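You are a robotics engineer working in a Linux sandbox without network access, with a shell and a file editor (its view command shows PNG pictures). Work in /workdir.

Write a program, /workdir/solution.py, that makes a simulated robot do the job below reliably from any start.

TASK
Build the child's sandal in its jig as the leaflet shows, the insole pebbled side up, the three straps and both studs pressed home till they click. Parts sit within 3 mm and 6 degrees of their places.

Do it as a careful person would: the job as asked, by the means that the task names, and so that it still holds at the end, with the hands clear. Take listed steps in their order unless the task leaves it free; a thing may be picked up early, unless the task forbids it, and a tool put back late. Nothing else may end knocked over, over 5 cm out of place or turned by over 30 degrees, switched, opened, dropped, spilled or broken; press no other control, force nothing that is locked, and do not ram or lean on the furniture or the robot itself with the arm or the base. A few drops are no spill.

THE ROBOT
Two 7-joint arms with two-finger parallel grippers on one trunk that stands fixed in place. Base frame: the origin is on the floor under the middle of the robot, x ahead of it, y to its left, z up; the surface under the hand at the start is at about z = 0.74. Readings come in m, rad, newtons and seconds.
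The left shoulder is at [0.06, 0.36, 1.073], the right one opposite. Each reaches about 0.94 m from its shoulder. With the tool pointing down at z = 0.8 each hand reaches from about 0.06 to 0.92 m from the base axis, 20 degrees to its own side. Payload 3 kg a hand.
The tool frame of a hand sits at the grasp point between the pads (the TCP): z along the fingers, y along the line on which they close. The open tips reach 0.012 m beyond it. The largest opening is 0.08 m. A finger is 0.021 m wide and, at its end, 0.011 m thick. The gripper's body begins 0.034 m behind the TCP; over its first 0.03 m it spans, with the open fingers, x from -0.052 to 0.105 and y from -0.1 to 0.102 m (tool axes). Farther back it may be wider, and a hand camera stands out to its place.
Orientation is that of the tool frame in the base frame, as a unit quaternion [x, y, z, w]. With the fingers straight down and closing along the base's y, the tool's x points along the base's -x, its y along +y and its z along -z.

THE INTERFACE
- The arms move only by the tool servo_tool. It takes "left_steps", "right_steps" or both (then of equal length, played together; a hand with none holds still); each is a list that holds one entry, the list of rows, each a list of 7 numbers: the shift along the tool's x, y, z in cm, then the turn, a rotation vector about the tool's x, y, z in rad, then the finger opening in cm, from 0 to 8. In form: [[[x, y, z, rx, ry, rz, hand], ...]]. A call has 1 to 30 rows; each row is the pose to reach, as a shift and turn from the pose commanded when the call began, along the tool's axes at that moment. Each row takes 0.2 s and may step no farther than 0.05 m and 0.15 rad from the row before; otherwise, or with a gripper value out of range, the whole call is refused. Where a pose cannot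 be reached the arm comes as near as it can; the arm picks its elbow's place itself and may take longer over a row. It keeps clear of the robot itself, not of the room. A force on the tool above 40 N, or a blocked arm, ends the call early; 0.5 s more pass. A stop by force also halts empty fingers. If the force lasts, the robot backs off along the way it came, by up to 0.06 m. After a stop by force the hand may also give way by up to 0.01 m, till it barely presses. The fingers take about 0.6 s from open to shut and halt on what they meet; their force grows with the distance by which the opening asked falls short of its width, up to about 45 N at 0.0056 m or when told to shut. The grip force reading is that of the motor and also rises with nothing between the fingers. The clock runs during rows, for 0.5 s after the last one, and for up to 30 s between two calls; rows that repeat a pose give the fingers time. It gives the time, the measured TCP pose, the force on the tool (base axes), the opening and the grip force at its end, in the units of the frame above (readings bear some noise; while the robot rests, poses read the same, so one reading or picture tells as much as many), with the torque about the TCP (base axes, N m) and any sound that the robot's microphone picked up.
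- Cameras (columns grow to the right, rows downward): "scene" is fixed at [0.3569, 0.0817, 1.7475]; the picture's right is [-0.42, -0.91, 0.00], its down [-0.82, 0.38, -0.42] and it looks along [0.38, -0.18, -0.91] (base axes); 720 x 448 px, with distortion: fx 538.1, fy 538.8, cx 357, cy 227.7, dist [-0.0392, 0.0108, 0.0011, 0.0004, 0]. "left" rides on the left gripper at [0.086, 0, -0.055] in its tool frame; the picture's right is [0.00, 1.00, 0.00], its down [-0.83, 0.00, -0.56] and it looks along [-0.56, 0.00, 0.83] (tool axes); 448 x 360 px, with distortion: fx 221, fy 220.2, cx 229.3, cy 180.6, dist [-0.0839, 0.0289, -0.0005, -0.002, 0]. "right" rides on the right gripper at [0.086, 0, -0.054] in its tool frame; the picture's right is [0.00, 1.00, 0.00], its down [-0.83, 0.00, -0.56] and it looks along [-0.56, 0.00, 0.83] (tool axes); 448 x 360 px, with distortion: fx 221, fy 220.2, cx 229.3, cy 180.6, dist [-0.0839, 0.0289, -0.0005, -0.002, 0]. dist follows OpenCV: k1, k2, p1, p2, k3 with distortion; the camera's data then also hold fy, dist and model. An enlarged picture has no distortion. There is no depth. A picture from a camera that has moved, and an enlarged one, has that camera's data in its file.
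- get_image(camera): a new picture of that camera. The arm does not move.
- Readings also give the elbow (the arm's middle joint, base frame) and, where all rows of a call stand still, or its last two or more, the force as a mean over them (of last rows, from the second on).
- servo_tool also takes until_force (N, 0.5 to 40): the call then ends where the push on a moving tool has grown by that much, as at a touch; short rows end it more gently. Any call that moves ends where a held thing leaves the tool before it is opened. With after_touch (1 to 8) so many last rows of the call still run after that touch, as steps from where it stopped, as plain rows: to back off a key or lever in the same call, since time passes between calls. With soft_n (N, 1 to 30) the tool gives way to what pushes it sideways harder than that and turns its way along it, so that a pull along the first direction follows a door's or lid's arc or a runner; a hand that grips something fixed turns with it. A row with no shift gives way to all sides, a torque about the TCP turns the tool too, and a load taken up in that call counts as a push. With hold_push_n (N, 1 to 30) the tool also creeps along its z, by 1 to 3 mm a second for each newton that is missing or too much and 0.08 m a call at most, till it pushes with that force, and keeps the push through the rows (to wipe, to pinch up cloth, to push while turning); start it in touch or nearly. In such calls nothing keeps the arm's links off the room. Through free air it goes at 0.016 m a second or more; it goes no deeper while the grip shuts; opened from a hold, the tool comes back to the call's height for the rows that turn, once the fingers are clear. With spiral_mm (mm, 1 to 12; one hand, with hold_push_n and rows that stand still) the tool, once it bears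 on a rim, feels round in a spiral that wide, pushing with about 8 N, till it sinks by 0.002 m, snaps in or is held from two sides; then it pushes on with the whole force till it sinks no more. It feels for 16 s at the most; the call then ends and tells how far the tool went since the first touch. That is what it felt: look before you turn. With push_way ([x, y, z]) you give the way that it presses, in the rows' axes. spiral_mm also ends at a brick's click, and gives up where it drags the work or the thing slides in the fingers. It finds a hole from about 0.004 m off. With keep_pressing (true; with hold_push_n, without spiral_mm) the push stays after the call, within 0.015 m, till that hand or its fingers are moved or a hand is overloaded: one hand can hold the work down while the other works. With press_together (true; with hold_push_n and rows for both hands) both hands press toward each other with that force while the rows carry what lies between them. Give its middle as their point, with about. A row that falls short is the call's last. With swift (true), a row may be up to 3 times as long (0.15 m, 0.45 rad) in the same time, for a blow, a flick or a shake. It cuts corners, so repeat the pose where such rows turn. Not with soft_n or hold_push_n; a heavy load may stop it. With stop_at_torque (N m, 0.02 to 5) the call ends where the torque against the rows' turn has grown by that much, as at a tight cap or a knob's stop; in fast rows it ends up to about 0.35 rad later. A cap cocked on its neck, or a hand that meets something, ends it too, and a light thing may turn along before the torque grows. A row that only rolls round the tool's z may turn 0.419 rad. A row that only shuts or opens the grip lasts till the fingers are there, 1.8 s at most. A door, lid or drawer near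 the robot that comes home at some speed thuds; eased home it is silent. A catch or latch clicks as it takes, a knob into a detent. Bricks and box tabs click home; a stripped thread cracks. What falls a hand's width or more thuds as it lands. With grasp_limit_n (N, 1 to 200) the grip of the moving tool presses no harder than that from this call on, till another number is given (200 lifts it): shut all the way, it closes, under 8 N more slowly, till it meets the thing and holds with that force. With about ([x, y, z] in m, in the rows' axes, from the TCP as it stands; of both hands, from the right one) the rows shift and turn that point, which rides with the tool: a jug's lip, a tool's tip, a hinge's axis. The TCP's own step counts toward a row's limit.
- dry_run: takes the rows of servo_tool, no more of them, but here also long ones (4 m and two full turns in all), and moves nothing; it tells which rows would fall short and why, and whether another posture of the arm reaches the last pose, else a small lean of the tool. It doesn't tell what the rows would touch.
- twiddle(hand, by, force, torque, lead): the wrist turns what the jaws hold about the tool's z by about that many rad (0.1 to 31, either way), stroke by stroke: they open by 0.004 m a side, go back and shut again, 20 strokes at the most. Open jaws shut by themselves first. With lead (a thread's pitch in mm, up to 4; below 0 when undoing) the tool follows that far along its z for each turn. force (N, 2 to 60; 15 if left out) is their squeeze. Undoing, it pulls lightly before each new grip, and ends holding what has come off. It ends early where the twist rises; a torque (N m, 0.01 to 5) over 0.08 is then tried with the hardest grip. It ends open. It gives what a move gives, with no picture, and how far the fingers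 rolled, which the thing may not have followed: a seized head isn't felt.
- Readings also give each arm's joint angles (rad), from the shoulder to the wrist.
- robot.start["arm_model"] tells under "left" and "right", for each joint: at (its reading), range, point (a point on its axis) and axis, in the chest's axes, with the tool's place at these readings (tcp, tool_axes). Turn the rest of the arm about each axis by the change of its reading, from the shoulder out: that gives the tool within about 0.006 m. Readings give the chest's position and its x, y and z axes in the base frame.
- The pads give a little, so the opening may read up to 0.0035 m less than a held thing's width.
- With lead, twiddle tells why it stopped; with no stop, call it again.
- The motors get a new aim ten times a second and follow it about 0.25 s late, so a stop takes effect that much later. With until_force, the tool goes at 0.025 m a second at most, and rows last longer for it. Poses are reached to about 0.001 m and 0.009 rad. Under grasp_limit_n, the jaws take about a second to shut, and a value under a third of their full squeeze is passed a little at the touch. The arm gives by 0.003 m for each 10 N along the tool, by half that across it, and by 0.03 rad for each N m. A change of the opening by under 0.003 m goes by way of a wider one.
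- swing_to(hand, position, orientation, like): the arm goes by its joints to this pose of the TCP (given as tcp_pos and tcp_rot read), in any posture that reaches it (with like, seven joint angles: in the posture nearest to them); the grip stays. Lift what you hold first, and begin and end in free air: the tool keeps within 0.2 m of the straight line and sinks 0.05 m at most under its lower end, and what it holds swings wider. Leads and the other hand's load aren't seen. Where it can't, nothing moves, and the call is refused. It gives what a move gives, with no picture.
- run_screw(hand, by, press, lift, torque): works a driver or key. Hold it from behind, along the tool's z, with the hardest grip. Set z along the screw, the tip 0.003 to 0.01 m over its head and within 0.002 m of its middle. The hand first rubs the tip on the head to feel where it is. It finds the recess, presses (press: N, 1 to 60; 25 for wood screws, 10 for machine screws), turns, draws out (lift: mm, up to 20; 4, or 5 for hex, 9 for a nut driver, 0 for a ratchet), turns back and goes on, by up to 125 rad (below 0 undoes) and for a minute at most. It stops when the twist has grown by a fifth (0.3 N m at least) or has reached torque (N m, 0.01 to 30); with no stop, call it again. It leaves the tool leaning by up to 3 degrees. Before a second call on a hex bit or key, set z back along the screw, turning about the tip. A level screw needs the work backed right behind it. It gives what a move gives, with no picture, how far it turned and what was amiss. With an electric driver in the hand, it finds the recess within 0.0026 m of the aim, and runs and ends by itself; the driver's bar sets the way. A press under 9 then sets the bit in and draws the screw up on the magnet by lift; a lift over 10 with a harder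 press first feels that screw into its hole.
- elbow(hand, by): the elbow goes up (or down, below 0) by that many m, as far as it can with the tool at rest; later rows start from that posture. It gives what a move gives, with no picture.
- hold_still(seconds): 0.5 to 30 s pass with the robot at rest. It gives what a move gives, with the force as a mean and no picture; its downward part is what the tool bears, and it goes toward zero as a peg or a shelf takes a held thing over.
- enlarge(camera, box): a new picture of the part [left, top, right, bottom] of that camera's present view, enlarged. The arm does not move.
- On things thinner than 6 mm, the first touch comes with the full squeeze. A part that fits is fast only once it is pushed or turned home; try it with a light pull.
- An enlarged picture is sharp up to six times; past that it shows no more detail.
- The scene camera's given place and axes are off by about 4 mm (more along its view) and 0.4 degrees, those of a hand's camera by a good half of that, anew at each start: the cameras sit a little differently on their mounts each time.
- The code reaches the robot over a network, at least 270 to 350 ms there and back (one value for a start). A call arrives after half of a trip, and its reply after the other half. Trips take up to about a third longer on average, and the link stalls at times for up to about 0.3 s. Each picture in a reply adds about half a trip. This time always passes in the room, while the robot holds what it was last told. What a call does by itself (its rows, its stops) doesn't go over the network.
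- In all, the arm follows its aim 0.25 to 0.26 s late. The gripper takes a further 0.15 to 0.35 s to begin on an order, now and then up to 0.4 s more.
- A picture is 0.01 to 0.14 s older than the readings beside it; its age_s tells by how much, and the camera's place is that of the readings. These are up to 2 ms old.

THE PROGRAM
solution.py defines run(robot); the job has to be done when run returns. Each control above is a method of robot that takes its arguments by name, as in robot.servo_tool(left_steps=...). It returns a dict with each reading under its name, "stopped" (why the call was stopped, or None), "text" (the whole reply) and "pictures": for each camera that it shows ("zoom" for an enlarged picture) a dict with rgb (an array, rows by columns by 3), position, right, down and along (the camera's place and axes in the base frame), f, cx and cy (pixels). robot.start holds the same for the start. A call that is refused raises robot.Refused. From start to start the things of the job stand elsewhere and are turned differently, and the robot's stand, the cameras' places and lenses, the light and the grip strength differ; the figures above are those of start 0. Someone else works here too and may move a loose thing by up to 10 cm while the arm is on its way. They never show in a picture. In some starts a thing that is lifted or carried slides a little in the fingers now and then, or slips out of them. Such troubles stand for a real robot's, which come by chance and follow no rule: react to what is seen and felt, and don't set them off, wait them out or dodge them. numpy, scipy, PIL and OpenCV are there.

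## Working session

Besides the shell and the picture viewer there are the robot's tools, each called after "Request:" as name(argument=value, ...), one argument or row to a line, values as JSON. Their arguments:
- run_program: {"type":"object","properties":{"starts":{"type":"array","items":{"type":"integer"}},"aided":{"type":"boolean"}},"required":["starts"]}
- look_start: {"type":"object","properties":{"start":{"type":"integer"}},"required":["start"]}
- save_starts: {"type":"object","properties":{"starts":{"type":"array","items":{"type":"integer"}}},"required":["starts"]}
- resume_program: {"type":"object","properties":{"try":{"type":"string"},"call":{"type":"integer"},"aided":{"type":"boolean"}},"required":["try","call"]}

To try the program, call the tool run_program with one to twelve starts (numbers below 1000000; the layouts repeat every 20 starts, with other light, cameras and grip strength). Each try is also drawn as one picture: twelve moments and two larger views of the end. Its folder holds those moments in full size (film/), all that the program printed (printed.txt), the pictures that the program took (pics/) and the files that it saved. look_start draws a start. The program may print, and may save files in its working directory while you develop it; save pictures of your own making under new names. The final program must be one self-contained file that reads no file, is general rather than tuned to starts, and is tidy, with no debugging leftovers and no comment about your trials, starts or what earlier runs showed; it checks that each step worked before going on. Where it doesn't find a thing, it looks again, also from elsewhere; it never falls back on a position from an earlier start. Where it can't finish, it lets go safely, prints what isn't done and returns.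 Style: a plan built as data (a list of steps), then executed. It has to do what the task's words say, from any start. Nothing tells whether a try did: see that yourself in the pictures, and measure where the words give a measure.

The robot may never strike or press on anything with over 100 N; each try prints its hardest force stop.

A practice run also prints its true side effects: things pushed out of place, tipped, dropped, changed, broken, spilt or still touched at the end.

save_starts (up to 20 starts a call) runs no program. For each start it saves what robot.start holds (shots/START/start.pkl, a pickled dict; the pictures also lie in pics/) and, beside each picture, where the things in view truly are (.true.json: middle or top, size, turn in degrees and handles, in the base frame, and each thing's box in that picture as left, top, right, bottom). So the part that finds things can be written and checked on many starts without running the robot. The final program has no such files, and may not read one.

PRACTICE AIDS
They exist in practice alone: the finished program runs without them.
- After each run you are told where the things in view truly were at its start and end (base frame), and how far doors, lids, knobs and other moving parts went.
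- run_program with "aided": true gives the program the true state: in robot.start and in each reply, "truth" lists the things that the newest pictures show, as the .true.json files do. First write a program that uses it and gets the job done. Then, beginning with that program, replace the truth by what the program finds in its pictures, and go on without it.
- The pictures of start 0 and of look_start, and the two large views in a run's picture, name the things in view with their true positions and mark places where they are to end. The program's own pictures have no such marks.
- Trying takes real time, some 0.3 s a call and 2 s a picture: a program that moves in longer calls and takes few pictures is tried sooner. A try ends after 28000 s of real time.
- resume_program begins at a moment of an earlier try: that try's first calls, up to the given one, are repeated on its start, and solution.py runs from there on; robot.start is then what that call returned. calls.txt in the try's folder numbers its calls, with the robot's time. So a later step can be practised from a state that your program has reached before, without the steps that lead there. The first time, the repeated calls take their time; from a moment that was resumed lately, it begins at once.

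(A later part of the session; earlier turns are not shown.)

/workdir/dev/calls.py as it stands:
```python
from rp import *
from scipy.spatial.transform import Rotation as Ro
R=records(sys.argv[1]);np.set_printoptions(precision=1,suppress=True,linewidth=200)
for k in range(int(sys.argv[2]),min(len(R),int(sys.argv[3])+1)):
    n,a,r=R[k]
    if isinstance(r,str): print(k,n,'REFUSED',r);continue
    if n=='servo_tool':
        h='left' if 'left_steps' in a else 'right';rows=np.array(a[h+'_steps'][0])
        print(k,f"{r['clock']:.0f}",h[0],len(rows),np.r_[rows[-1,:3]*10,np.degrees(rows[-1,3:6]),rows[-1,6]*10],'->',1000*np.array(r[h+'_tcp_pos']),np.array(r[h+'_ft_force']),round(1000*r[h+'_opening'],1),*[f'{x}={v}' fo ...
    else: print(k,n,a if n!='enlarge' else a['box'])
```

View /workdir/pics/chk_a.png

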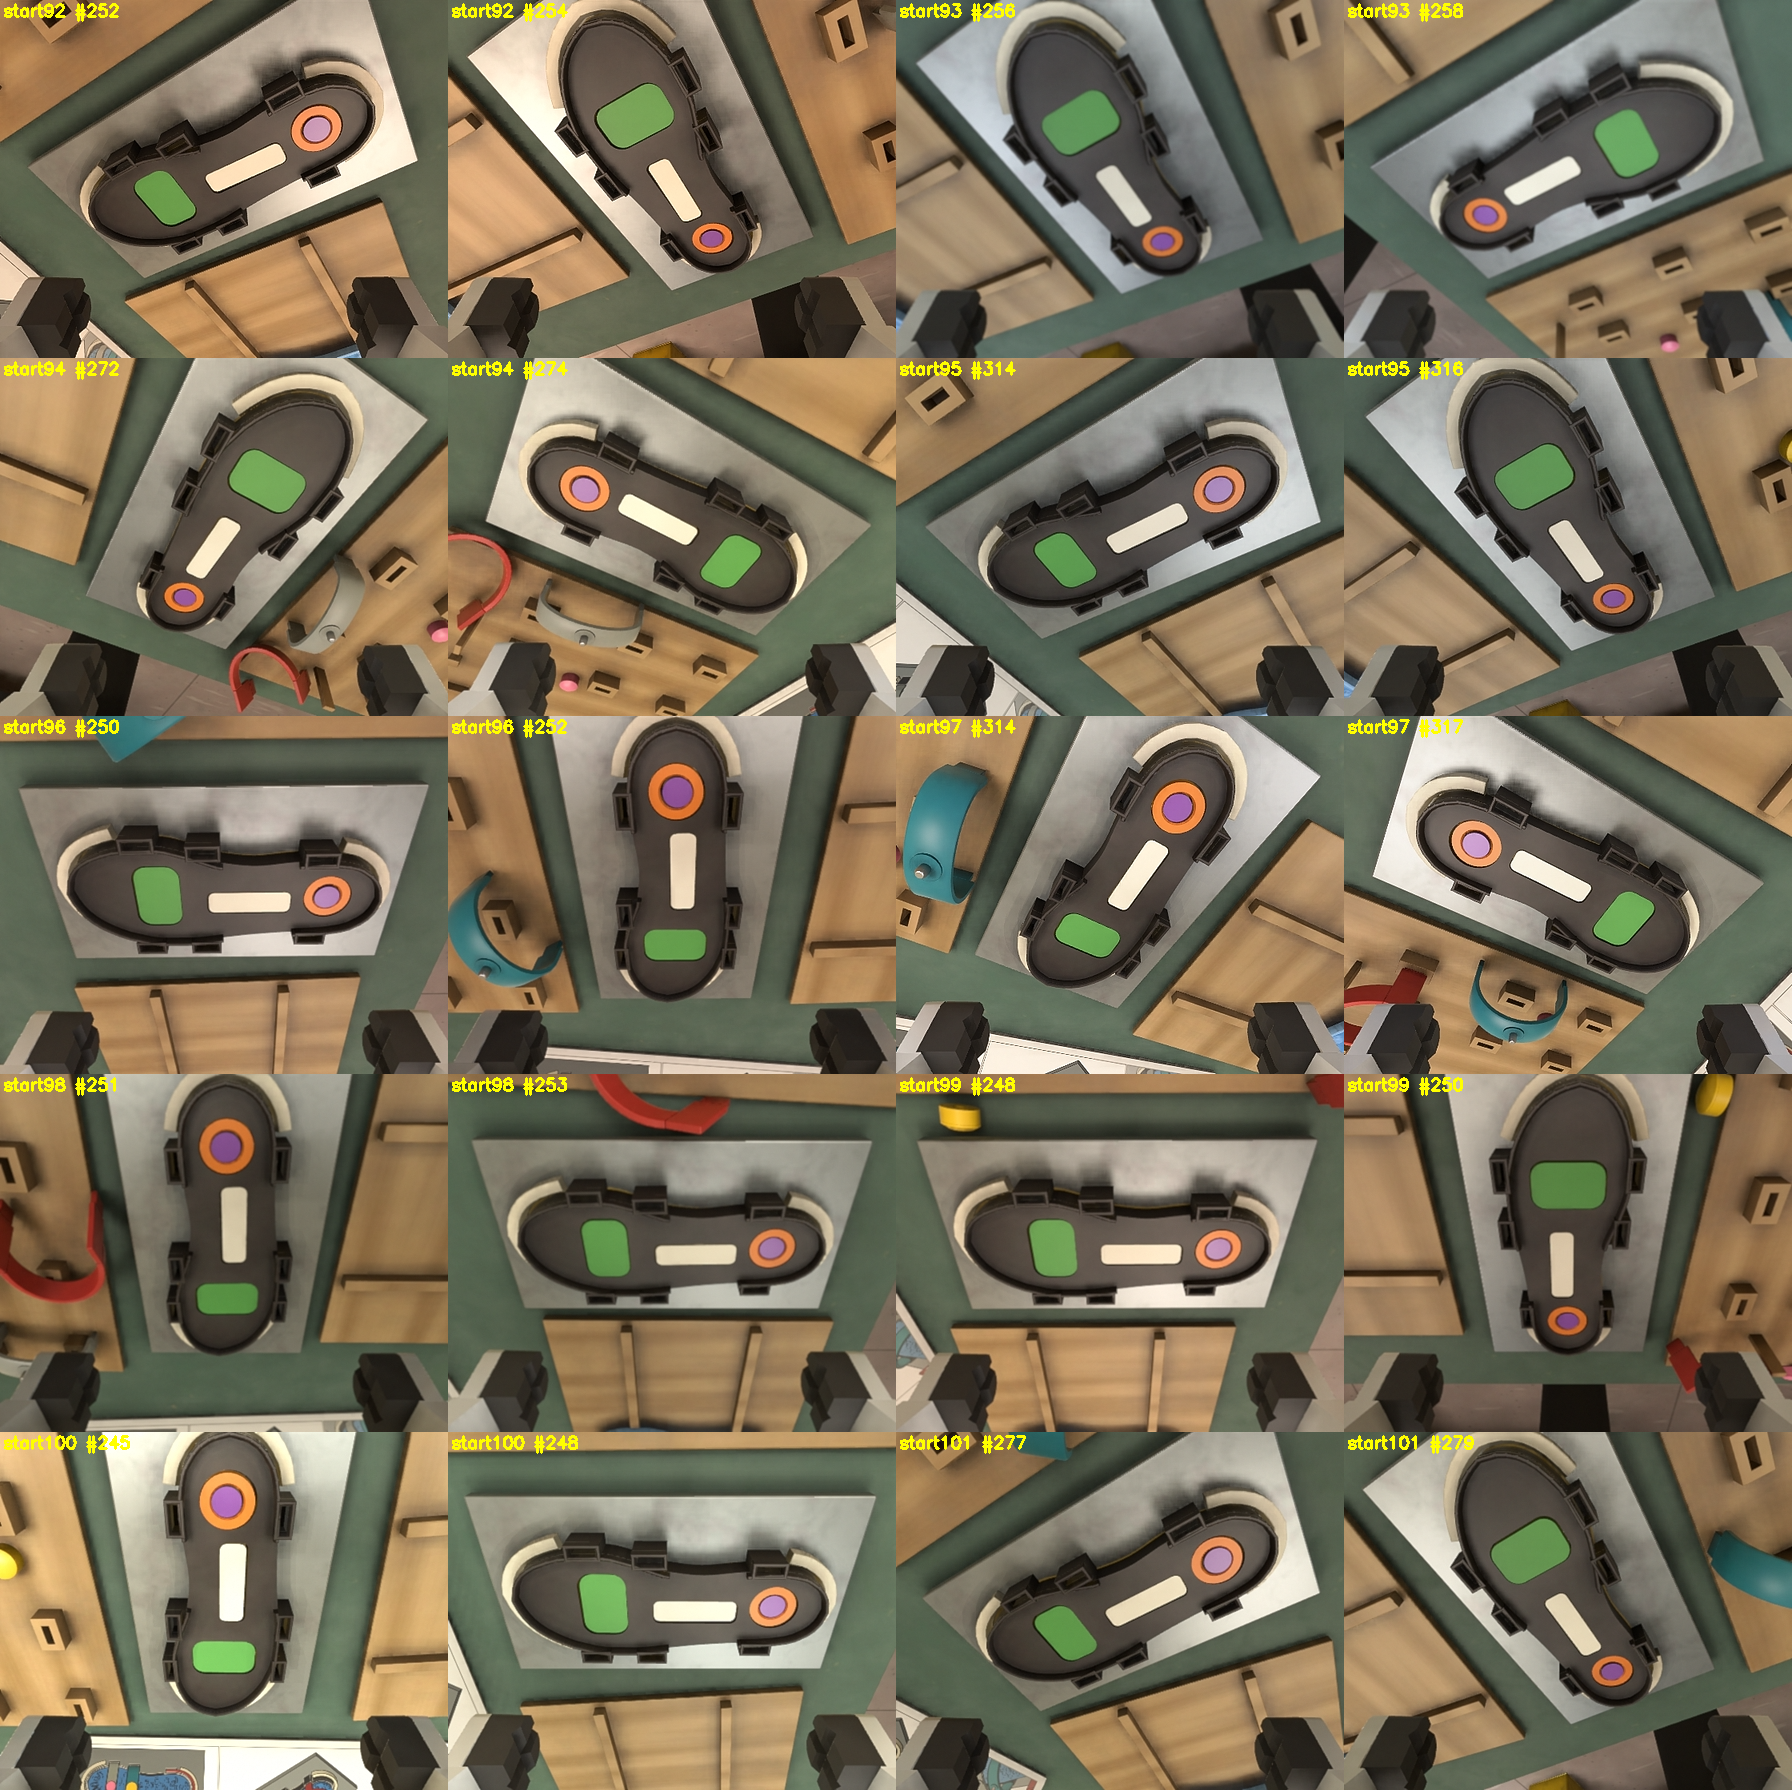

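View /workdir/pics/chk_b.png

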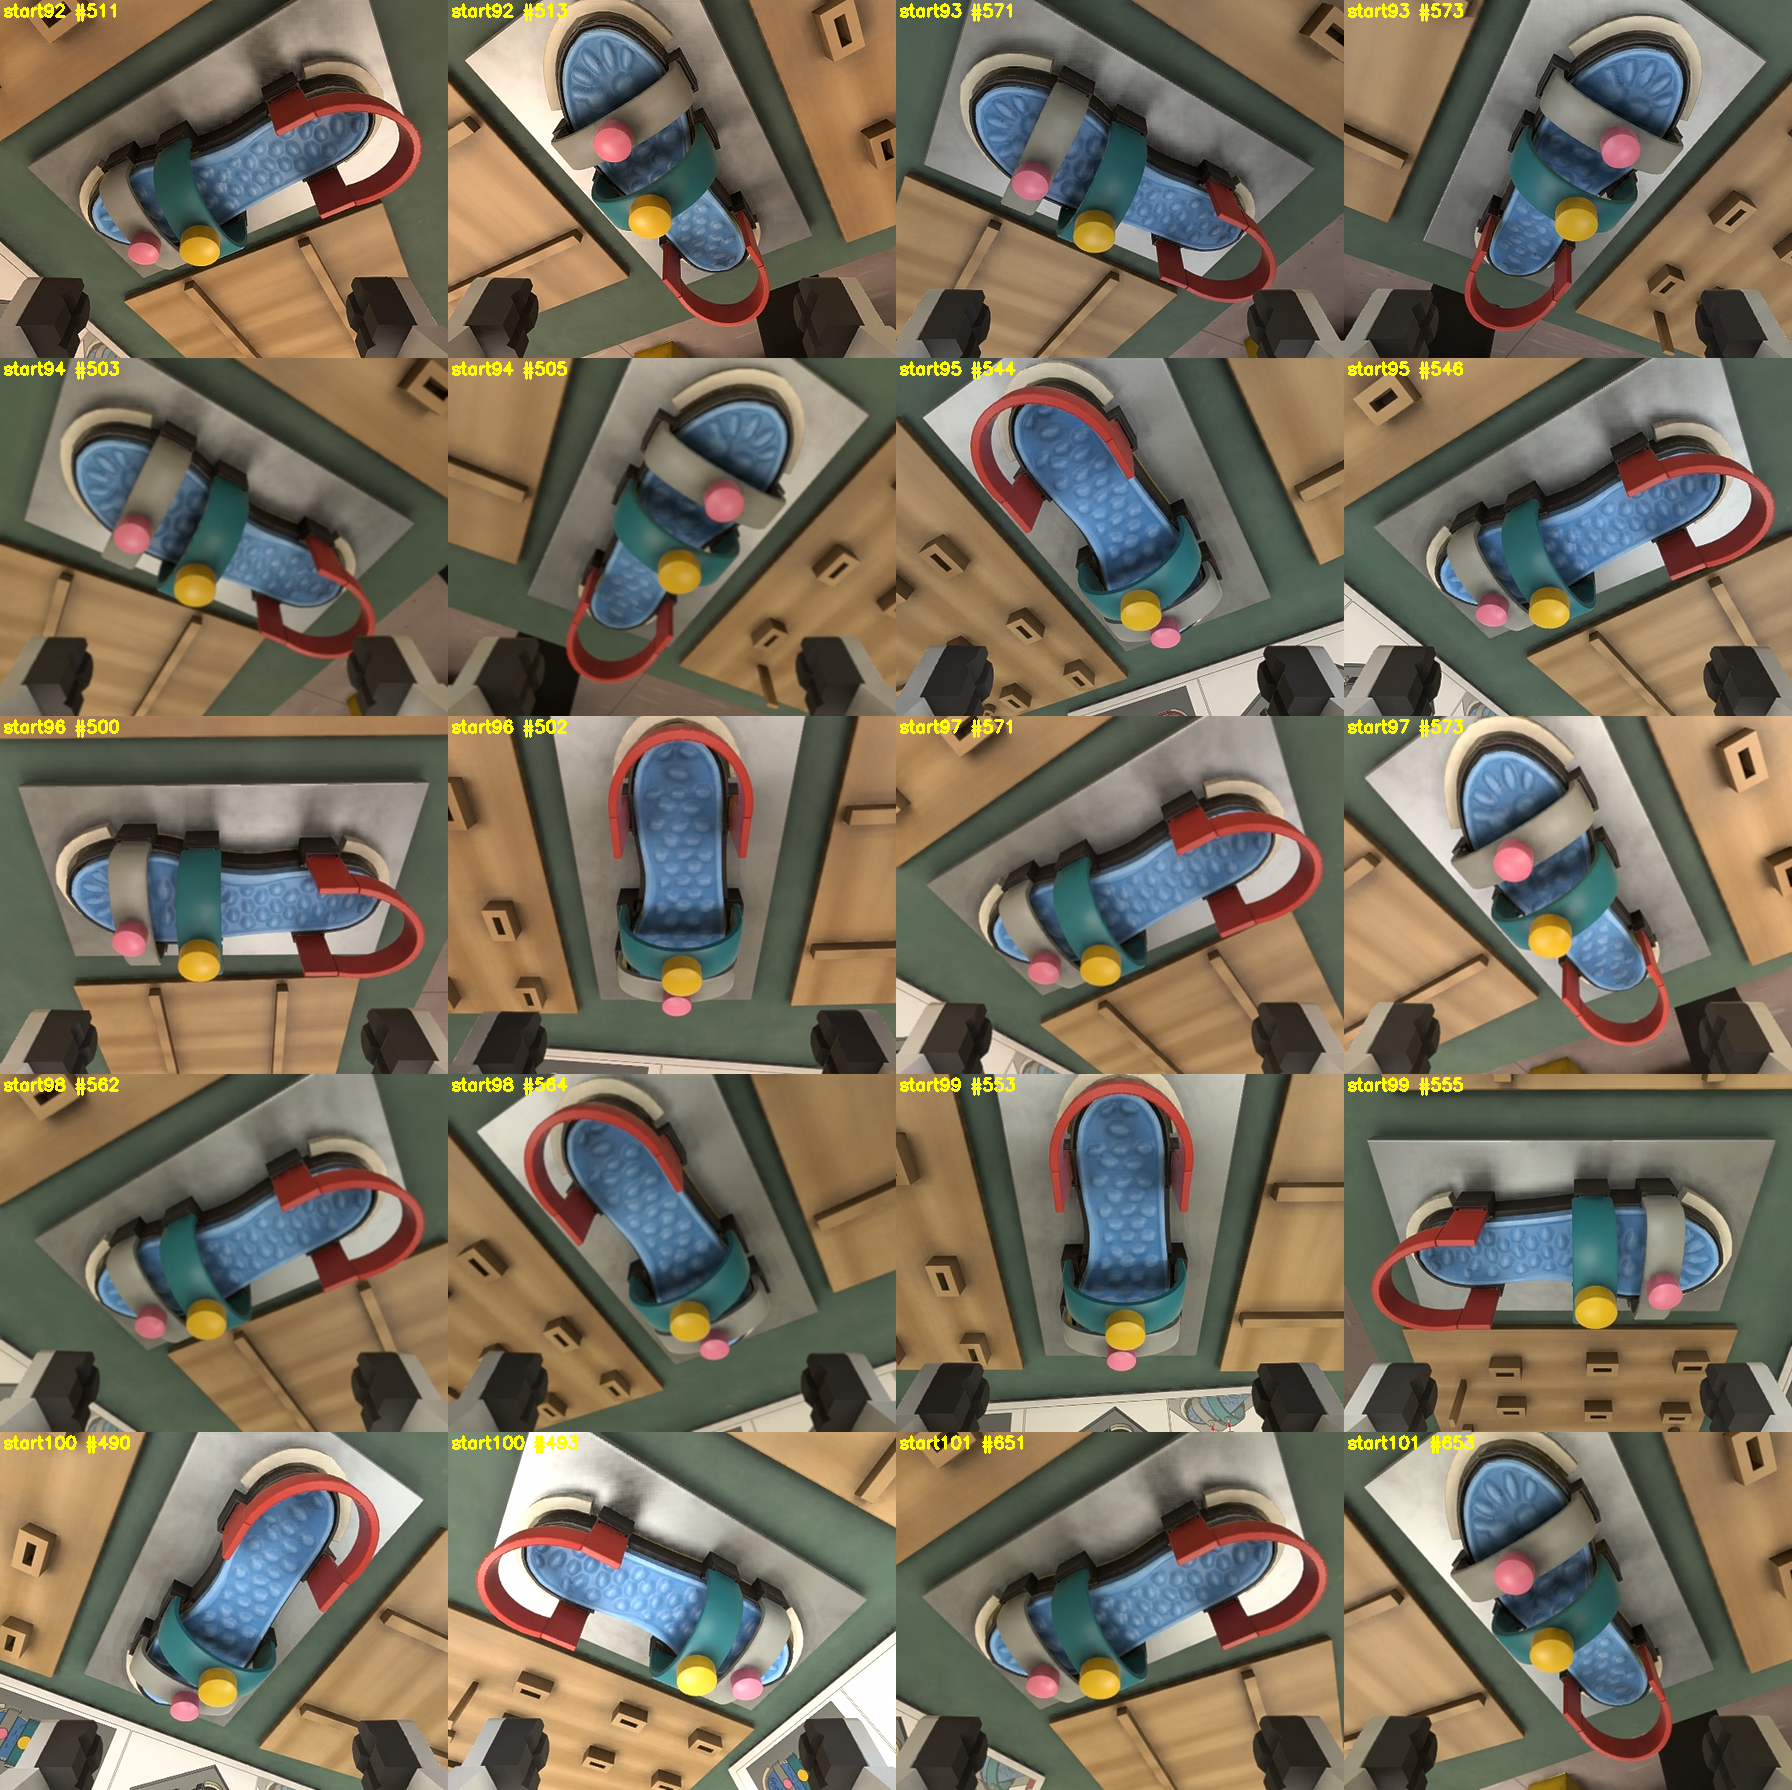

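Request:
run_program(
  starts=[122,103,104,105,106,107,108,109,110,111],
)

```text
start 122: the program ran to its end; ended at 825 s after 466 calls; force stops 0; side effects: none; picture: runs/046_start122/film.png
truly, at the start (base frame, m): sandal jig middle [0.665, 0.015, 0.751], turned -90.0 degrees; sandal sole middle [0.703, 0.179, 0.769], turned -86.0 degrees; heel ring middle [0.56, -0.295, 0.76], turned -90.0 degrees; heel core middle [0.55, -0.235, 0.76], turned -90.0 degrees; shank middle [0.64, -0.295, 0.76], turned -90.0 degrees; ball cushion middle [0.717, -0.29, 0.76], turned -90.0 degrees; sandal insole middle [0.693, 0.304, 0.762], turned -86.0 degrees; toe strap middle [0.492, -0.248, 0.766], turned -93.0 degrees; instep strap middle [0.629, -0.388, 0.774], turned -15.0 degrees; heel strap middle [0.586, -0.155, 0.779], turned -90.0 degrees; pink stud middle [0.707, -0.228, 0.754], turned -151.0 degrees; yellow stud middle [0.788, -0.362, 0.746], turned 105.0 degrees; strap board middle [0.665, -0.205, 0.766], turned -90.0 degrees; sole board middle [0.698, 0.24, 0.749], turned -86.0 degrees; yellow duster middle [0.65, -0.574, 0.754]
truly, at the end (base frame, m): sandal jig middle [0.665, 0.015, 0.751], turned -90.0 degrees; sandal sole middle [0.665, 0.014, 0.763], turned -90.0 degrees; sandal insole middle [0.665, 0.014, 0.772], turned -90.0 degrees; toe strap middle [0.719, 0.014, 0.788], turned -90.0 degrees; instep strap middle [0.679, 0.017, 0.796], turned -90.0 degrees; heel strap middle [0.586, 0.016, 0.791], turned -90.0 degrees; pink stud middle [0.719, 0.014, 0.814], turned -79.0 degrees; yellow stud middle [0.679, 0.017, 0.83], turned 45.0 degrees; yellow-banded insole pair middle [0.544, 0.619, 0.749], turned -177.0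 degrees; green-banded insole pair middle [0.638, 0.62, 0.749], turned 178.0 degrees; yellow duster middle [0.65, -0.574, 0.754]; orange-banded insole pair middle [0.732, 0.619, 0.749], turned -178.0 degrees
The sandal is built.

start 103: the program ran to its end; ended at 883 s after 496 calls; force stops 0; side effects: none; picture: runs/046_start103/film.png
truly, at the start (base frame, m): sandal jig middle [0.615, 0.015, 0.751], turned -90.0 degrees; sandal sole middle [0.605, 0.184, 0.769], turned -88.0 degrees; heel ring middle [0.51, -0.295, 0.76], turned -90.0 degrees; heel core middle [0.5, -0.235, 0.76], turned -90.0 degrees; shank middle [0.59, -0.295, 0.76], turned -90.0 degrees; ball cushion middle [0.667, -0.29, 0.76], turned -90.0 degrees; sandal insole middle [0.601, 0.309, 0.762], turned -88.0 degrees; toe strap middle [0.614, -0.375, 0.766], turned 148.0 degrees; instep strap middle [0.908, -0.324, 0.774], turned 149.0 degrees; heel strap middle [0.601, -0.186, 0.76], turned -11.0 degrees; pink stud middle [0.695, -0.383, 0.746], turned 144.0 degrees; yellow stud middle [0.498, -0.394, 0.746], turned -137.0 degrees; strap board middle [0.615, -0.205, 0.766], turned -90.0 degrees; sole board middle [0.603, 0.244, 0.749], turned -88.0 degrees; sandal leaflet middle [0.948, 0.043, 0.873], turned -97.0 degrees
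truly, at the end (base frame, m): sandal jig middle [0.615, 0.015, 0.751], turned -90.0 degrees; sandal sole middle [0.616, 0.014, 0.763], turned -90.0 degrees; sandal insole middle [0.616, 0.015, 0.772], turned -90.0 degrees; toe strap middle [0.67, 0.014, 0.788], turned 90.0 degrees; instep strap middle [0.63, 0.017, 0.796], turned -90.0 degrees; heel strap middle [0.537, 0.015, 0.791], turned -89.0 degrees; pink stud middle [0.67, 0.014, 0.814], turned 99.0 degrees; yellow stud middle [0.63, 0.017, 0.83], turned 151.0 degrees; yellow-banded insole pair middle [0.494, 0.619, 0.749], turned -177.0 degrees; yellow duster middle [0.6, -0.574, 0.754]; green-banded insole pair middle [0.588, 0.62, 0.749], turned 178.0 degrees; orange-banded insole pair middle [0.682, 0.619, 0.749], turned -178.0 degrees; sample box right inner wall middle [0.59, 0.803, 0.741], turned to 0.0 degrees (shut 90.0, open 0.0); sample box right wall top middle [0.59, 0.842, 0.741], turned to 0.0 degrees (shut 90.0, open 0.0); sample label middle [0.783, 0.605, 0.815], turned -90.0 degrees; sample box right front ear middle [0.498, 0.897, 0.741], turned to -0.0 degrees (shut 90.0, open 0.0)
truly, parts that move: sample box right inner wall turns from 90 (shut) to 0 (open) degrees: 0 at the start, 0 to 0 on the way, 0 at the end; sample box right wall top turns from 90 (shut) to 0 (open) degrees: 0 at the start, 0 to 0 on the way, 0 at the end; sample box right front ear turns from 90 (shut) to 0 (open) degrees: -0 at the start, -0 to -0 on the way, -0 at the end
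sole: the left hand was stopped (stopped in row 4 (left hand): the held thing left the tool; the commanded pose is now the measured one); looking again.
The sandal is built.

start 104: the program ran to its end; ended at 1112 s after 621 calls; force stops 0; side effects: none; picture: runs/046_start104/film.png
truly, at the start (base frame, m): sandal jig middle [0.665, 0.015, 0.751], turned -90.0 degrees; sandal sole middle [0.685, 0.179, 0.769], turned -91.0 degrees; heel ring middle [0.56, -0.295, 0.76], turned -90.0 degrees; heel core middle [0.55, -0.235, 0.76], turned -90.0 degrees; shank middle [0.64, -0.295, 0.76], turned -90.0 degrees; ball cushion middle [0.717, -0.29, 0.76], turned -90.0 degrees; sandal insole middle [0.688, 0.304, 0.762], turned -91.0 degrees; toe strap middle [0.922, -0.291, 0.766], turned 156.0 degrees; instep strap middle [0.689, -0.221, 0.782], turned 28.0 degrees; heel strap middle [0.581, -0.132, 0.778], turned -46.0 degrees; pink stud middle [0.521, -0.38, 0.746], turned 104.0 degrees; yellow stud middle [0.648, -0.349, 0.746], turned 119.0 degrees; strap board middle [0.665, -0.205, 0.766], turned -90.0 degrees; sole board middle [0.686, 0.239, 0.749], turned -91.0 degrees; yellow duster middle [0.651, -0.574, 0.754]; green buffing cloth middle [0.815, -0.582, 0.762]
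truly, at the end (base frame, m): sandal jig middle [0.665, 0.015, 0.751], turned -90.0 degrees; sandal sole middle [0.665, 0.014, 0.763], turned -90.0 degrees; ball cushion middle [0.71, 0.014, 0.764], turned -90.0 degrees; sandal insole middle [0.665, 0.015, 0.772], turned -90.0 degrees; toe strap middle [0.719, 0.015, 0.788], turned -90.0 degrees; instep strap middle [0.679, 0.017, 0.796], turned 90.0 degrees; heel strap middle [0.586, 0.015, 0.791], turned -89.0 degrees; pink stud middle [0.719, 0.015, 0.814], turned -68.0 degrees; yellow stud middle [0.679, 0.017, 0.83], turned 36.0 degrees; yellow-banded insole pair middle [0.544, 0.62, 0.749], turned -177.0 degrees; yellow duster middle [0.651, -0.574, 0.754]; green-banded insole pair middle [0.638, 0.62, 0.749], turned 178.0 degrees; orange-banded insole pair middle [0.732, 0.62, 0.749], turned -178.0 degrees; sample box right inner wall middle [0.639, 0.803, 0.741], turned to 0.0 degrees (shut 90.0, open 0.0)
truly, parts that move: sample box right inner wall turns from 90 (shut) to 0 (open) degrees: 0 at the start, 0 to 0 on the way, 0 at the end
insole: the left hand was stopped (stopped in row 3 (left hand): the held thing left the tool; the commanded pose is now the measured one); looking again.
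toe strap: the toe strap found no way in; looking again.
The sandal is built.

start 105: the program ran to its end; ended at 787 s after 442 calls; force stops 0; side effects: none; picture: runs/046_start105/film.png
truly, at the start (base frame, m): sandal jig middle [0.615, 0.115, 0.751], turned -90.0 degrees; sandal sole middle [0.615, 0.274, 0.769], turned -90.0 degrees; heel ring middle [0.51, -0.195, 0.76], turned -90.0 degrees; heel core middle [0.5, -0.135, 0.76], turned -90.0 degrees; shank middle [0.59, -0.195, 0.76], turned -90.0 degrees; ball cushion middle [0.667, -0.19, 0.76], turned -90.0 degrees; sandal insole middle [0.615, 0.399, 0.762], turned -90.0 degrees; toe strap middle [0.861, -0.179, 0.766], turned 167.0 degrees; instep strap middle [0.85, -0.234, 0.774], turned 6.0 degrees; heel strap middle [0.583, -0.255, 0.755], turned -147.0 degrees; pink stud middle [0.629, -0.049, 0.754], turned 88.0 degrees; yellow stud middle [0.782, 0.032, 0.746], turned -168.0 degrees; sole board middle [0.615, 0.335, 0.749], turned -90.0 degrees; strap board middle [0.615, -0.105, 0.766], turned -90.0 degrees; yellow duster middle [0.6, -0.474, 0.754]; green buffing cloth middle [0.765, -0.482, 0.762]
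truly, at the end (base frame, m): sandal jig middle [0.615, 0.115, 0.751], turned -90.0 degrees; sandal sole middle [0.615, 0.115, 0.763], turned -90.0 degrees; sandal insole middle [0.615, 0.116, 0.772], turned -90.0 degrees; toe strap middle [0.669, 0.115, 0.788], turned -90.0 degrees; instep strap middle [0.629, 0.118, 0.796], turned -90.0 degrees; heel strap middle [0.536, 0.116, 0.791], turned -90.0 degrees; pink stud middle [0.669, 0.115, 0.814], turned -150.0 degrees; yellow stud middle [0.629, 0.118, 0.83], turned 19.0 degrees; yellow-banded insole pair middle [0.494, 0.719, 0.749], turned -177.0 degrees; yellow duster middle [0.6, -0.474, 0.754]; green-banded insole pair middle [0.588, 0.72, 0.749], turned 178.0 degrees; sole board middle [0.615, 0.335, 0.749], turned -90.0 degrees; orange-banded insole pair middle [0.682, 0.719, 0.749], turned -178.0 degrees
The sandal is built.

start 106: the program ran to its end; ended at 791 s after 439 calls; force stops 0; side effects: none; picture: runs/046_start106/film.png
truly, at the start (base frame, m): sandal jig middle [0.615, 0.015, 0.751], turned -90.0 degrees; sandal sole middle [0.599, 0.177, 0.769], turned -87.0 degrees; heel ring middle [0.505, -0.305, 0.76], turned -88.0 degrees; heel core middle [0.493, -0.246, 0.76], turned -88.0 degrees; shank middle [0.585, -0.302, 0.76], turned -88.0 degrees; ball cushion middle [0.662, -0.294, 0.76], turned -88.0 degrees; sandal insole middle [0.594, 0.302, 0.762], turned -87.0 degrees; toe strap middle [0.708, -0.125, 0.774], turned 16.0 degrees; instep strap middle [0.647, -0.217, 0.782], turned 173.0 degrees; heel strap middle [0.678, -0.411, 0.752], turned 3.0 degrees; pink stud middle [0.804, -0.313, 0.746], turned -16.0 degrees; yellow stud middle [0.569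, -0.166, 0.754], turned -121.0 degrees; sole board middle [0.597, 0.238, 0.749], turned -87.0 degrees; strap board middle [0.607, -0.211, 0.766], turned -88.0 degrees; sandal leaflet middle [0.92, -0.011, 0.873], turned -88.0 degrees; yellow duster middle [0.601, -0.574, 0.754]
truly, at the end (base frame, m): sandal jig middle [0.615, 0.015, 0.751], turned -90.0 degrees; sandal sole middle [0.614, 0.014, 0.763], turned -90.0 degrees; sandal insole middle [0.614, 0.014, 0.772], turned -90.0 degrees; toe strap middle [0.668, 0.013, 0.788], turned 90.0 degrees; instep strap middle [0.628, 0.016, 0.796], turned 90.0 degrees; heel strap middle [0.535, 0.016, 0.791], turned -91.0 degrees; pink stud middle [0.668, 0.013, 0.814], turned -8.0 degrees; yellow stud middle [0.628, 0.016, 0.83], turned 144.0 degrees; yellow-banded insole pair middle [0.494, 0.62, 0.749], turned -177.0 degrees; yellow duster middle [0.601, -0.574, 0.754]; green-banded insole pair middle [0.588, 0.62, 0.749], turned 178.0 degrees; orange-banded insole pair middle [0.682, 0.62, 0.749], turned -178.0 degrees; sample label middle [0.783, 0.605, 0.815], turned -90.0 degrees
The sandal is built.

start 107: the program ran to its end; ended at 782 s after 448 calls; force stops 0; side effects: none; picture: runs/046_start107/film.png
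truly, at the start (base frame, m): sandal jig middle [0.665, 0.065, 0.751], turned -90.0 degrees; sandal sole middle [0.671, 0.23, 0.769], turned -84.0 degrees; heel ring middle [0.571, -0.247, 0.76], turned -87.0 degrees; heel core middle [0.558, -0.188, 0.76], turned -87.0 degrees; shank middle [0.651, -0.244, 0.76], turned -87.0 degrees; ball cushion middle [0.728, -0.235, 0.76], turned -87.0 degrees; sandal insole middle [0.659, 0.354, 0.762], turned -84.0 degrees; toe strap middle [0.805, -0.212, 0.774], turned -115.0 degrees; instep strap middle [0.502, 0.081, 0.774], turned -76.0 degrees; heel strap middle [0.71, -0.148, 0.76], turned 81.0 degrees; pink stud middle [0.683, -0.034, 0.754], turned -71.0 degrees; yellow stud middle [0.869, -0.284, 0.746], turned -58.0 degrees; sole board middle [0.665, 0.29, 0.749], turned -84.0 degrees; strap board middle [0.672, -0.153, 0.766], turned -87.0 degrees; green-banded insole pair middle [0.638, 0.67, 0.749], turned 178.0 degrees; yellow-banded insole pair middle [0.544, 0.669, 0.749], turned -177.0 degrees
truly, at the end (base frame, m): sandal jig middle [0.665, 0.065, 0.751], turned -90.0 degrees; sandal sole middle [0.664, 0.064, 0.763], turned -90.0 degrees; sandal insole middle [0.664, 0.064, 0.772], turned -90.0 degrees; toe strap middle [0.718, 0.063, 0.788], turned -91.0 degrees; instep strap middle [0.678, 0.066, 0.796], turned -90.0 degrees; heel strap middle [0.585, 0.066, 0.791], turned -90.0 degrees; pink stud middle [0.718, 0.063, 0.814], turned -141.0 degrees; yellow stud middle [0.678, 0.066, 0.83], turned 28.0 degrees; yellow-banded insole pair middle [0.544, 0.669, 0.749], turned -177.0 degrees; yellow duster middle [0.65, -0.524, 0.754]; green-banded insole pair middle [0.638, 0.67, 0.749], turned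 178.0 degrees; orange-banded insole pair middle [0.732, 0.669, 0.749], turned -178.0 degrees
The sandal is built.

start 108: the program ran to its end; ended at 68 s after 37 calls; force stops 0; side effects: none; picture: runs/046_start108/film.png
truly, at the start (base frame, m): sandal jig middle [0.565, -0.035, 0.751], turned -90.0 degrees; sandal sole middle [0.565, 0.124, 0.769], turned -90.0 degrees; heel ring middle [0.46, -0.345, 0.76], turned -90.0 degrees; heel core middle [0.45, -0.285, 0.76], turned -90.0 degrees; shank middle [0.54, -0.345, 0.76], turned -90.0 degrees; ball cushion middle [0.617, -0.34, 0.76], turned -90.0 degrees; sandal insole middle [0.565, 0.249, 0.762], turned -90.0 degrees; toe strap middle [0.535, -0.434, 0.766], turned 77.0 degrees; instep strap middle [0.593, -0.276, 0.782], turned -3.0 degrees; heel strap middle [0.877, -0.306, 0.752], turned 55.0 degrees; pink stud middle [0.635, -0.399, 0.746], turned -171.0 degrees; yellow stud middle [0.473, -0.418, 0.746], turned -104.0 degrees; sole board middle [0.565, 0.185, 0.749], turned -90.0 degrees; strap board middle [0.565, -0.255, 0.766], turned -90.0 degrees; sandal leaflet middle [0.851, 0.001, 0.873], turned -91.0 degrees; yellow duster middle [0.551, -0.624, 0.754]
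truly, at the end (base frame, m): sandal jig middle [0.565, -0.035, 0.751], turned -90.0 degrees; sandal sole middle [0.565, 0.124, 0.769], turned -90.0 degrees; heel ring middle [0.46, -0.345, 0.76], turned -90.0 degrees; heel core middle [0.45, -0.285, 0.76], turned -90.0 degrees; shank middle [0.54, -0.345, 0.76], turned -90.0 degrees; ball cushion middle [0.617, -0.34, 0.76], turned -90.0 degrees; sandal insole middle [0.565, 0.249, 0.762], turned -90.0 degrees; toe strap middle [0.535, -0.434, 0.766], turned 77.0 degrees; instep strap middle [0.593, -0.276, 0.782], turned -3.0 degrees; heel strap middle [0.877, -0.306, 0.752], turned 55.0 degrees; pink stud middle [0.635, -0.399, 0.746], turned -171.0 degrees; yellow stud middle [0.473, -0.418, 0.746], turned -104.0 degrees; yellow-banded insole pair middle [0.444, 0.57, 0.749], turned -177.0 degrees; green-banded insole pair middle [0.538, 0.57, 0.749], turned 178.0 degrees; strap board middle [0.565, -0.255, 0.766], turned -90.0 degrees; orange-banded insole pair middle [0.632, 0.57, 0.749], turned -178.0 degrees
Starting the step over, because the left camera shows no clear jig.
Starting the step over, because the left hand was stopped (out of reach).
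Stopped, because the left hand was stopped (out of reach). Not done: sole, cushion, shank, ring, core, insole, toe strap, instep strap, heel strap, pink stud, yellow stud.

start 109: the program ran to its end; ended at 763 s after 442 calls; force stops 0; side effects: none; picture: runs/046_start109/film.png
truly, at the start (base frame, m): sandal jig middle [0.715, -0.085, 0.751], turned -90.0 degrees; sandal sole middle [0.741, 0.098, 0.769], turned -95.0 degrees; heel ring middle [0.61, -0.395, 0.76], turned -90.0 degrees; heel core middle [0.6, -0.335, 0.76], turned -90.0 degrees; shank middle [0.69, -0.395, 0.76], turned -90.0 degrees; ball cushion middle [0.767, -0.39, 0.76], turned -90.0 degrees; sandal insole middle [0.675, 0.208, 0.762], turned -86.0 degrees; toe strap middle [0.722, -0.199, 0.774], turned 17.0 degrees; instep strap middle [0.744, -0.279, 0.782], turned -139.0 degrees; heel strap middle [0.614, -0.215, 0.766], turned 95.0 degrees; pink stud middle [0.634, -0.459, 0.746], turned -151.0 degrees; yellow stud middle [0.809, -0.32, 0.754], turned -5.0 degrees; sole board middle [0.679, 0.144, 0.749], turned -86.0 degrees
truly, at the end (base frame, m): sandal jig middle [0.715, -0.085, 0.751], turned -90.0 degrees; sandal sole middle [0.715, -0.086, 0.763], turned -90.0 degrees; sandal insole middle [0.715, -0.087, 0.772], turned -90.0 degrees; toe strap middle [0.769, -0.086, 0.788], turned 90.0 degrees; instep strap middle [0.729, -0.084, 0.796], turned -90.0 degrees; heel strap middle [0.636, -0.085, 0.791], turned -89.0 degrees; pink stud middle [0.769, -0.086, 0.814], turned 119.0 degrees; yellow stud middle [0.729, -0.084, 0.83], turned -113.0 degrees; yellow-banded insole pair middle [0.594, 0.519, 0.749], turned -177.0 degrees; green-banded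 insole pair middle [0.688, 0.52, 0.749], turned 178.0 degrees; sample box right front ear middle [0.598, 0.797, 0.741], turned to -0.0 degrees (shut 90.0, open 0.0); yellow duster middle [0.7, -0.674, 0.754]; sample box right inner wall middle [0.69, 0.703, 0.741], turned to 0.0 degrees (shut 90.0, open 0.0); sample box right wall top middle [0.69, 0.742, 0.741], turned to 0.0 degrees (shut 90.0, open 0.0)
truly, parts that move: sample box right front ear turns from 90 (shut) to 0 (open) degrees: -0 at the start, -0 to -0 on the way, -0 at the end; sample box right inner wall turns from 90 (shut) to 0 (open) degrees: 0 at the start, 0 to 0 on the way, 0 at the end; sample box right wall top turns from 90 (shut) to 0 (open) degrees: 0 at the start, 0 to 0 on the way, 0 at the end
The sandal is built.

start 110: the program ran to its end; ended at 931 s after 513 calls; force stops 0; side effects: none; picture: runs/046_start110/film.png
truly, at the start (base frame, m): sandal jig middle [0.665, 0.115, 0.751], turned -90.0 degrees; sandal sole middle [0.633, 0.285, 0.769], turned -96.0 degrees; heel ring middle [0.567, -0.187, 0.76], turned -91.0 degrees; heel core middle [0.558, -0.127, 0.76], turned -91.0 degrees; shank middle [0.647, -0.189, 0.76], turned -91.0 degrees; ball cushion middle [0.724, -0.186, 0.76], turned -91.0 degrees; sandal insole middle [0.645, 0.409, 0.762], turned -96.0 degrees; toe strap middle [0.874, -0.282, 0.766], turned -1.0 degrees; instep strap middle [0.854, -0.233, 0.774], turned 8.0 degrees; heel strap middle [0.636, -0.07, 0.766], turned -67.0 degrees; pink stud middle [0.636, -0.276, 0.746], turned -122.0 degrees; yellow stud middle [0.825, 0.062, 0.746], turned 90.0 degrees; strap board middle [0.673, -0.1, 0.766], turned -91.0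 degrees; sole board middle [0.639, 0.345, 0.749], turned -96.0 degrees
truly, at the end (base frame, m): sandal jig middle [0.665, 0.115, 0.751], turned -90.0 degrees; sandal sole middle [0.664, 0.115, 0.763], turned -90.0 degrees; heel core middle [0.596, 0.116, 0.764], turned 158.0 degrees; shank middle [0.649, 0.119, 0.764], turned -89.0 degrees; ball cushion middle [0.71, 0.115, 0.764], turned -89.0 degrees; sandal insole middle [0.665, 0.115, 0.772], turned -90.0 degrees; toe strap middle [0.718, 0.115, 0.788], turned -90.0 degrees; instep strap middle [0.678, 0.117, 0.796], turned 90.0 degrees; heel strap middle [0.585, 0.116, 0.791], turned -90.0 degrees; pink stud middle [0.718, 0.115, 0.814], turned -40.0 degrees; yellow stud middle [0.678, 0.117, 0.83], turned -31.0 degrees; yellow-banded insole pair middle [0.544, 0.72, 0.749], turned -177.0 degrees; yellow duster middle [0.651, -0.474, 0.754]; green-banded insole pair middle [0.638, 0.72, 0.749], turned 178.0 degrees; sole board middle [0.639, 0.345, 0.749], turned -96.0 degrees
yellow stud: the left hand was stopped (stopped (left hand): the held thing left the tool; the commanded pose is now the measured one); looking again.
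The sandal is built.

start 111: the program ran to its end; ended at 808 s after 452 calls; force stops 0; side effects: none; picture: runs/046_start111/film.png
truly, at the start (base frame, m): sandal jig middle [0.715, 0.065, 0.751], turned -90.0 degrees; sandal sole middle [0.686, 0.224, 0.769], turned 90.0 degrees; heel ring middle [0.61, -0.245, 0.76], turned -90.0 degrees; heel core middle [0.6, -0.185, 0.76], turned -90.0 degrees; shank middle [0.69, -0.245, 0.76], turned -90.0 degrees; ball cushion middle [0.767, -0.24, 0.76], turned -90.0 degrees; sandal insole middle [0.732, 0.349, 0.762], turned -93.0 degrees; toe strap middle [0.86, -0.339, 0.766], turned -31.0 degrees; instep strap middle [0.71, -0.141, 0.782], turned -68.0 degrees; heel strap middle [0.637, -0.066, 0.763], turned 146.0 degrees; pink stud middle [0.804, -0.05, 0.754], turned 136.0 degrees; yellow stud middle [0.725, -0.31, 0.746], turned 111.0 degrees; strap board middle [0.715, -0.155, 0.766], turned -90.0 degrees; sole board middle [0.729, 0.285, 0.749], turned -93.0 degrees; yellow duster middle [0.7, -0.524, 0.754]
truly, at the end (base frame, m): sandal jig middle [0.715, 0.065, 0.751], turned -90.0 degrees; sandal sole middle [0.714, 0.064, 0.763], turned -90.0 degrees; sandal insole middle [0.715, 0.064, 0.772], turned -90.0 degrees; toe strap middle [0.768, 0.063, 0.788], turned 90.0 degrees; instep strap middle [0.729, 0.066, 0.796], turned -90.0 degrees; heel strap middle [0.636, 0.065, 0.791], turned -90.0 degrees; pink stud middle [0.768, 0.063, 0.814], turned -154.0 degrees; yellow stud middle [0.729, 0.066, 0.83], turned -149.0 degrees; yellow-banded insole pair middle [0.594, 0.669, 0.749], turned -177.0 degrees; yellow duster middle [0.7, -0.524, 0.754]; green-banded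 insole pair middle [0.688, 0.67, 0.749], turned 178.0 degrees
The sandal is built.
```

View /workdir/runs/046_start108/film.png

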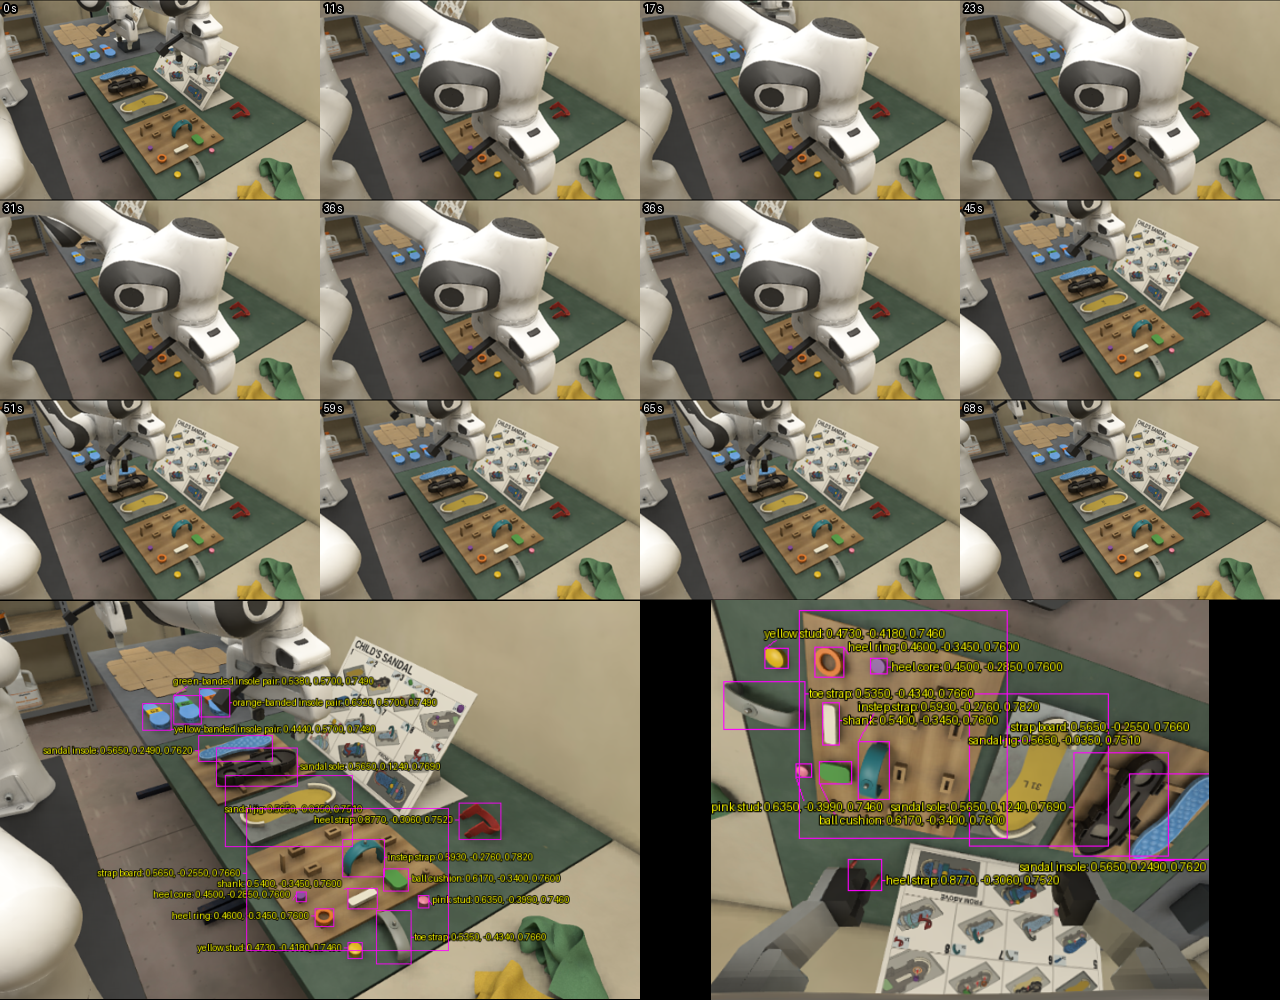

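```bash
cd /workdir; ls runs/046_start108 runs/046_start108/pics; cat runs/046_start108/printed.txt; cd dev && python3 calls.py 046_start108 0 40; cat rp.py
```

```text
runs/046_start108:
calls.txt
film
film.png
pics
printed.txt
solution.py

runs/046_start108/pics:
000_left.json
000_left.png
000_right.json
000_right.png
000_scene.json
000_scene.png
002_zoom.json
002_zoom.png
004_zoom.json
004_zoom.png
008_zoom.json
008_zoom.png
009_zoom.json
009_zoom.png
012_zoom.json
012_zoom.png
013_zoom.json
013_zoom.png
016_zoom.json
016_zoom.png
017_zoom.json
017_zoom.png
019_zoom.json
019_zoom.png
020_zoom.json
020_zoom.png
023_zoom.json
023_zoom.png
024_zoom.json
024_zoom.png
027_zoom.json
027_zoom.png
029_zoom.json
029_zoom.png
037_zoom.json
037_zoom.png
039_zoom.json
039_zoom.png
Starting the step over, because the left camera shows no clear jig.
Starting the step over, because the left hand was stopped (out of reach).
Stopped, because the left hand was stopped (out of reach). Not done: sole, cushion, shank, ring, core, insole, toe strap, instep strap, heel strap, pink stud, yellow stud.
import sys,pickle,cv2,os,glob,numpy as np
sys.path.insert(0,'/workdir');sys.path.insert(0,'/workdir/dev')
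def records(run):
    f=open(glob.glob(f'/workdir/runs/{run}')[0]+'/rec.pkl','rb');R=[]
    while True:
        try: R.append(pickle.load(f))
        except EOFError: return R
def unpack(r):
    r=dict(r);r['pictures']={k:{**p,'rgb':cv2.imdecode(p['rgb'],1)} for k,p in r['pictures'].items()};return r
class End(BaseException): pass
class Replay:
    class Refused(Exception): pass
    def __init__(s,run,upto=10**9):
        s.R=records(run);s.start=unpack(s.R[0][2]);s.k=0;s.upto=upto
    def __getattr__(s,name):
        def call(**kw):
            s.k+=1
            if s.k>=len(s.R) or s.k>s.upto: raise End('end')
            n,a,r=s.R[s.k]
            if n!=name: raise End(f'diverged at {s.k}: {name} vs {n}')
            if isinstance(r,str): raise s.Refused(r)
            return unpack(r)
        return call
def calib_end(run,V):
    n=int([l for l in open(glob.glob(f'/workdir/runs/{run}')[0]+'/dev.txt') if '] sight sole' in l][0][1:].split()[0])
    return [k for k in V if k<=n][-9]
def views(run,errs=None):
    import load as L
    R=records(run);st=unpack(R[0][2]);cams={h:L.Camera(st['pictures'][h],L.toolof(st,h),80) for h in L.HANDS};V={}
    if errs is None:
        import re
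        for l in open(glob.glob(f'/workdir/runs/{run}')[0]+'/dev.txt'):
            if '] jig (' in l: errs=[np.array(eval(x)) for x in re.findall(r'\[[-0-9.,]+\]',l)[-2:]]
    sts=glob.glob(glob.glob(f'/workdir/runs/{run}')[0]+'/state*.pkl')
    if sts:
        for h,e in zip(L.HANDS,pickle.load(open(sts[0],'rb'))['errors']): cams[h].error=e
        errs=[]
    for h,e in zip(L.HANDS,errs or []): cams[h].error=L.nudge(np.eye(4),np.r_[e[:3],np.array(e[3:])/1000],np.zeros(3))
    for h in L.HANDS:
        cams[h].mounts+=[L.inv(L.toolof(r,h))@L.camera_pose(r['pictures'][h]) for n,a,r in R if not isinstance(r,str) and h in r['pictures'] and h+'_tcp_pos' in r]
    for k,(n,a,r) in enumerate(R[1:],1):
        if isinstance(r,str): continue
        st.update(r)
        if n=='enlarge':
            h=a['camera'];V[k]=L.View(cams[h],unpack(r)['pictures']['zoom'],L.toolof(st,h),1000*st[h+'_opening'])
    try:
        n0,_,pl=pickle.load(open(glob.glob(f'/workdir/runs/{run}')[0]+'/meas.pkl','rb'))
        n0=calib_end(run,V)
        for h in L.HANDS: cams[h].balance([v for k,v in V.items() if 6<k<=n0 and v.camera is cams[h]],L.apply(pl['jig'],L.BARE_PLATE))
    except Exception as e: print('no balance',e)
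    return V,cams
def measures(run):
    """(call, name, pose, ok, views, others) of each logged measure"""
    import load as L,re
    d=glob.glob(f'/workdir/runs/{run}')[0];V,c=views(run);M=[]
    f=open(d+'/meas.pkl','rb')
    while True:
        try: M.append(pickle.load(f))
        except EOFError: break
    logs=[m for m in (re.match(r'\[(\d+) \d+s\] measure (.*) (True|False) ',l) for l in open(d+'/dev.txt')) if m]
    for i,((n0,name,places),m) in enumerate(zip(M,logs)):
        n=int(m[1]);after=M[i+1][2].get(name) if i+1<len(M) else None
        yield n,name,places[name],m[3]=='True',[V[j] for j in V if n0<j<=n],[(L.KINDS[k].mesh,a) for k,a in places.items() if k!=name],placesTraceback (most recent call last):
  File "/workdir/dev/calls.py", line 3, in <module>
    R=records(sys.argv[1]);np.set_printoptions(precision=1,suppress=True,linewidth=200)
  File "/workdir/dev/rp.py", line 4, in records
    f=open(glob.glob(f'/workdir/runs/{run}')[0]+'/rec.pkl','rb');R=[]
FileNotFoundError: [Errno 2] No such file or directory: '/workdir/runs/046_start108/rec.pkl'
```

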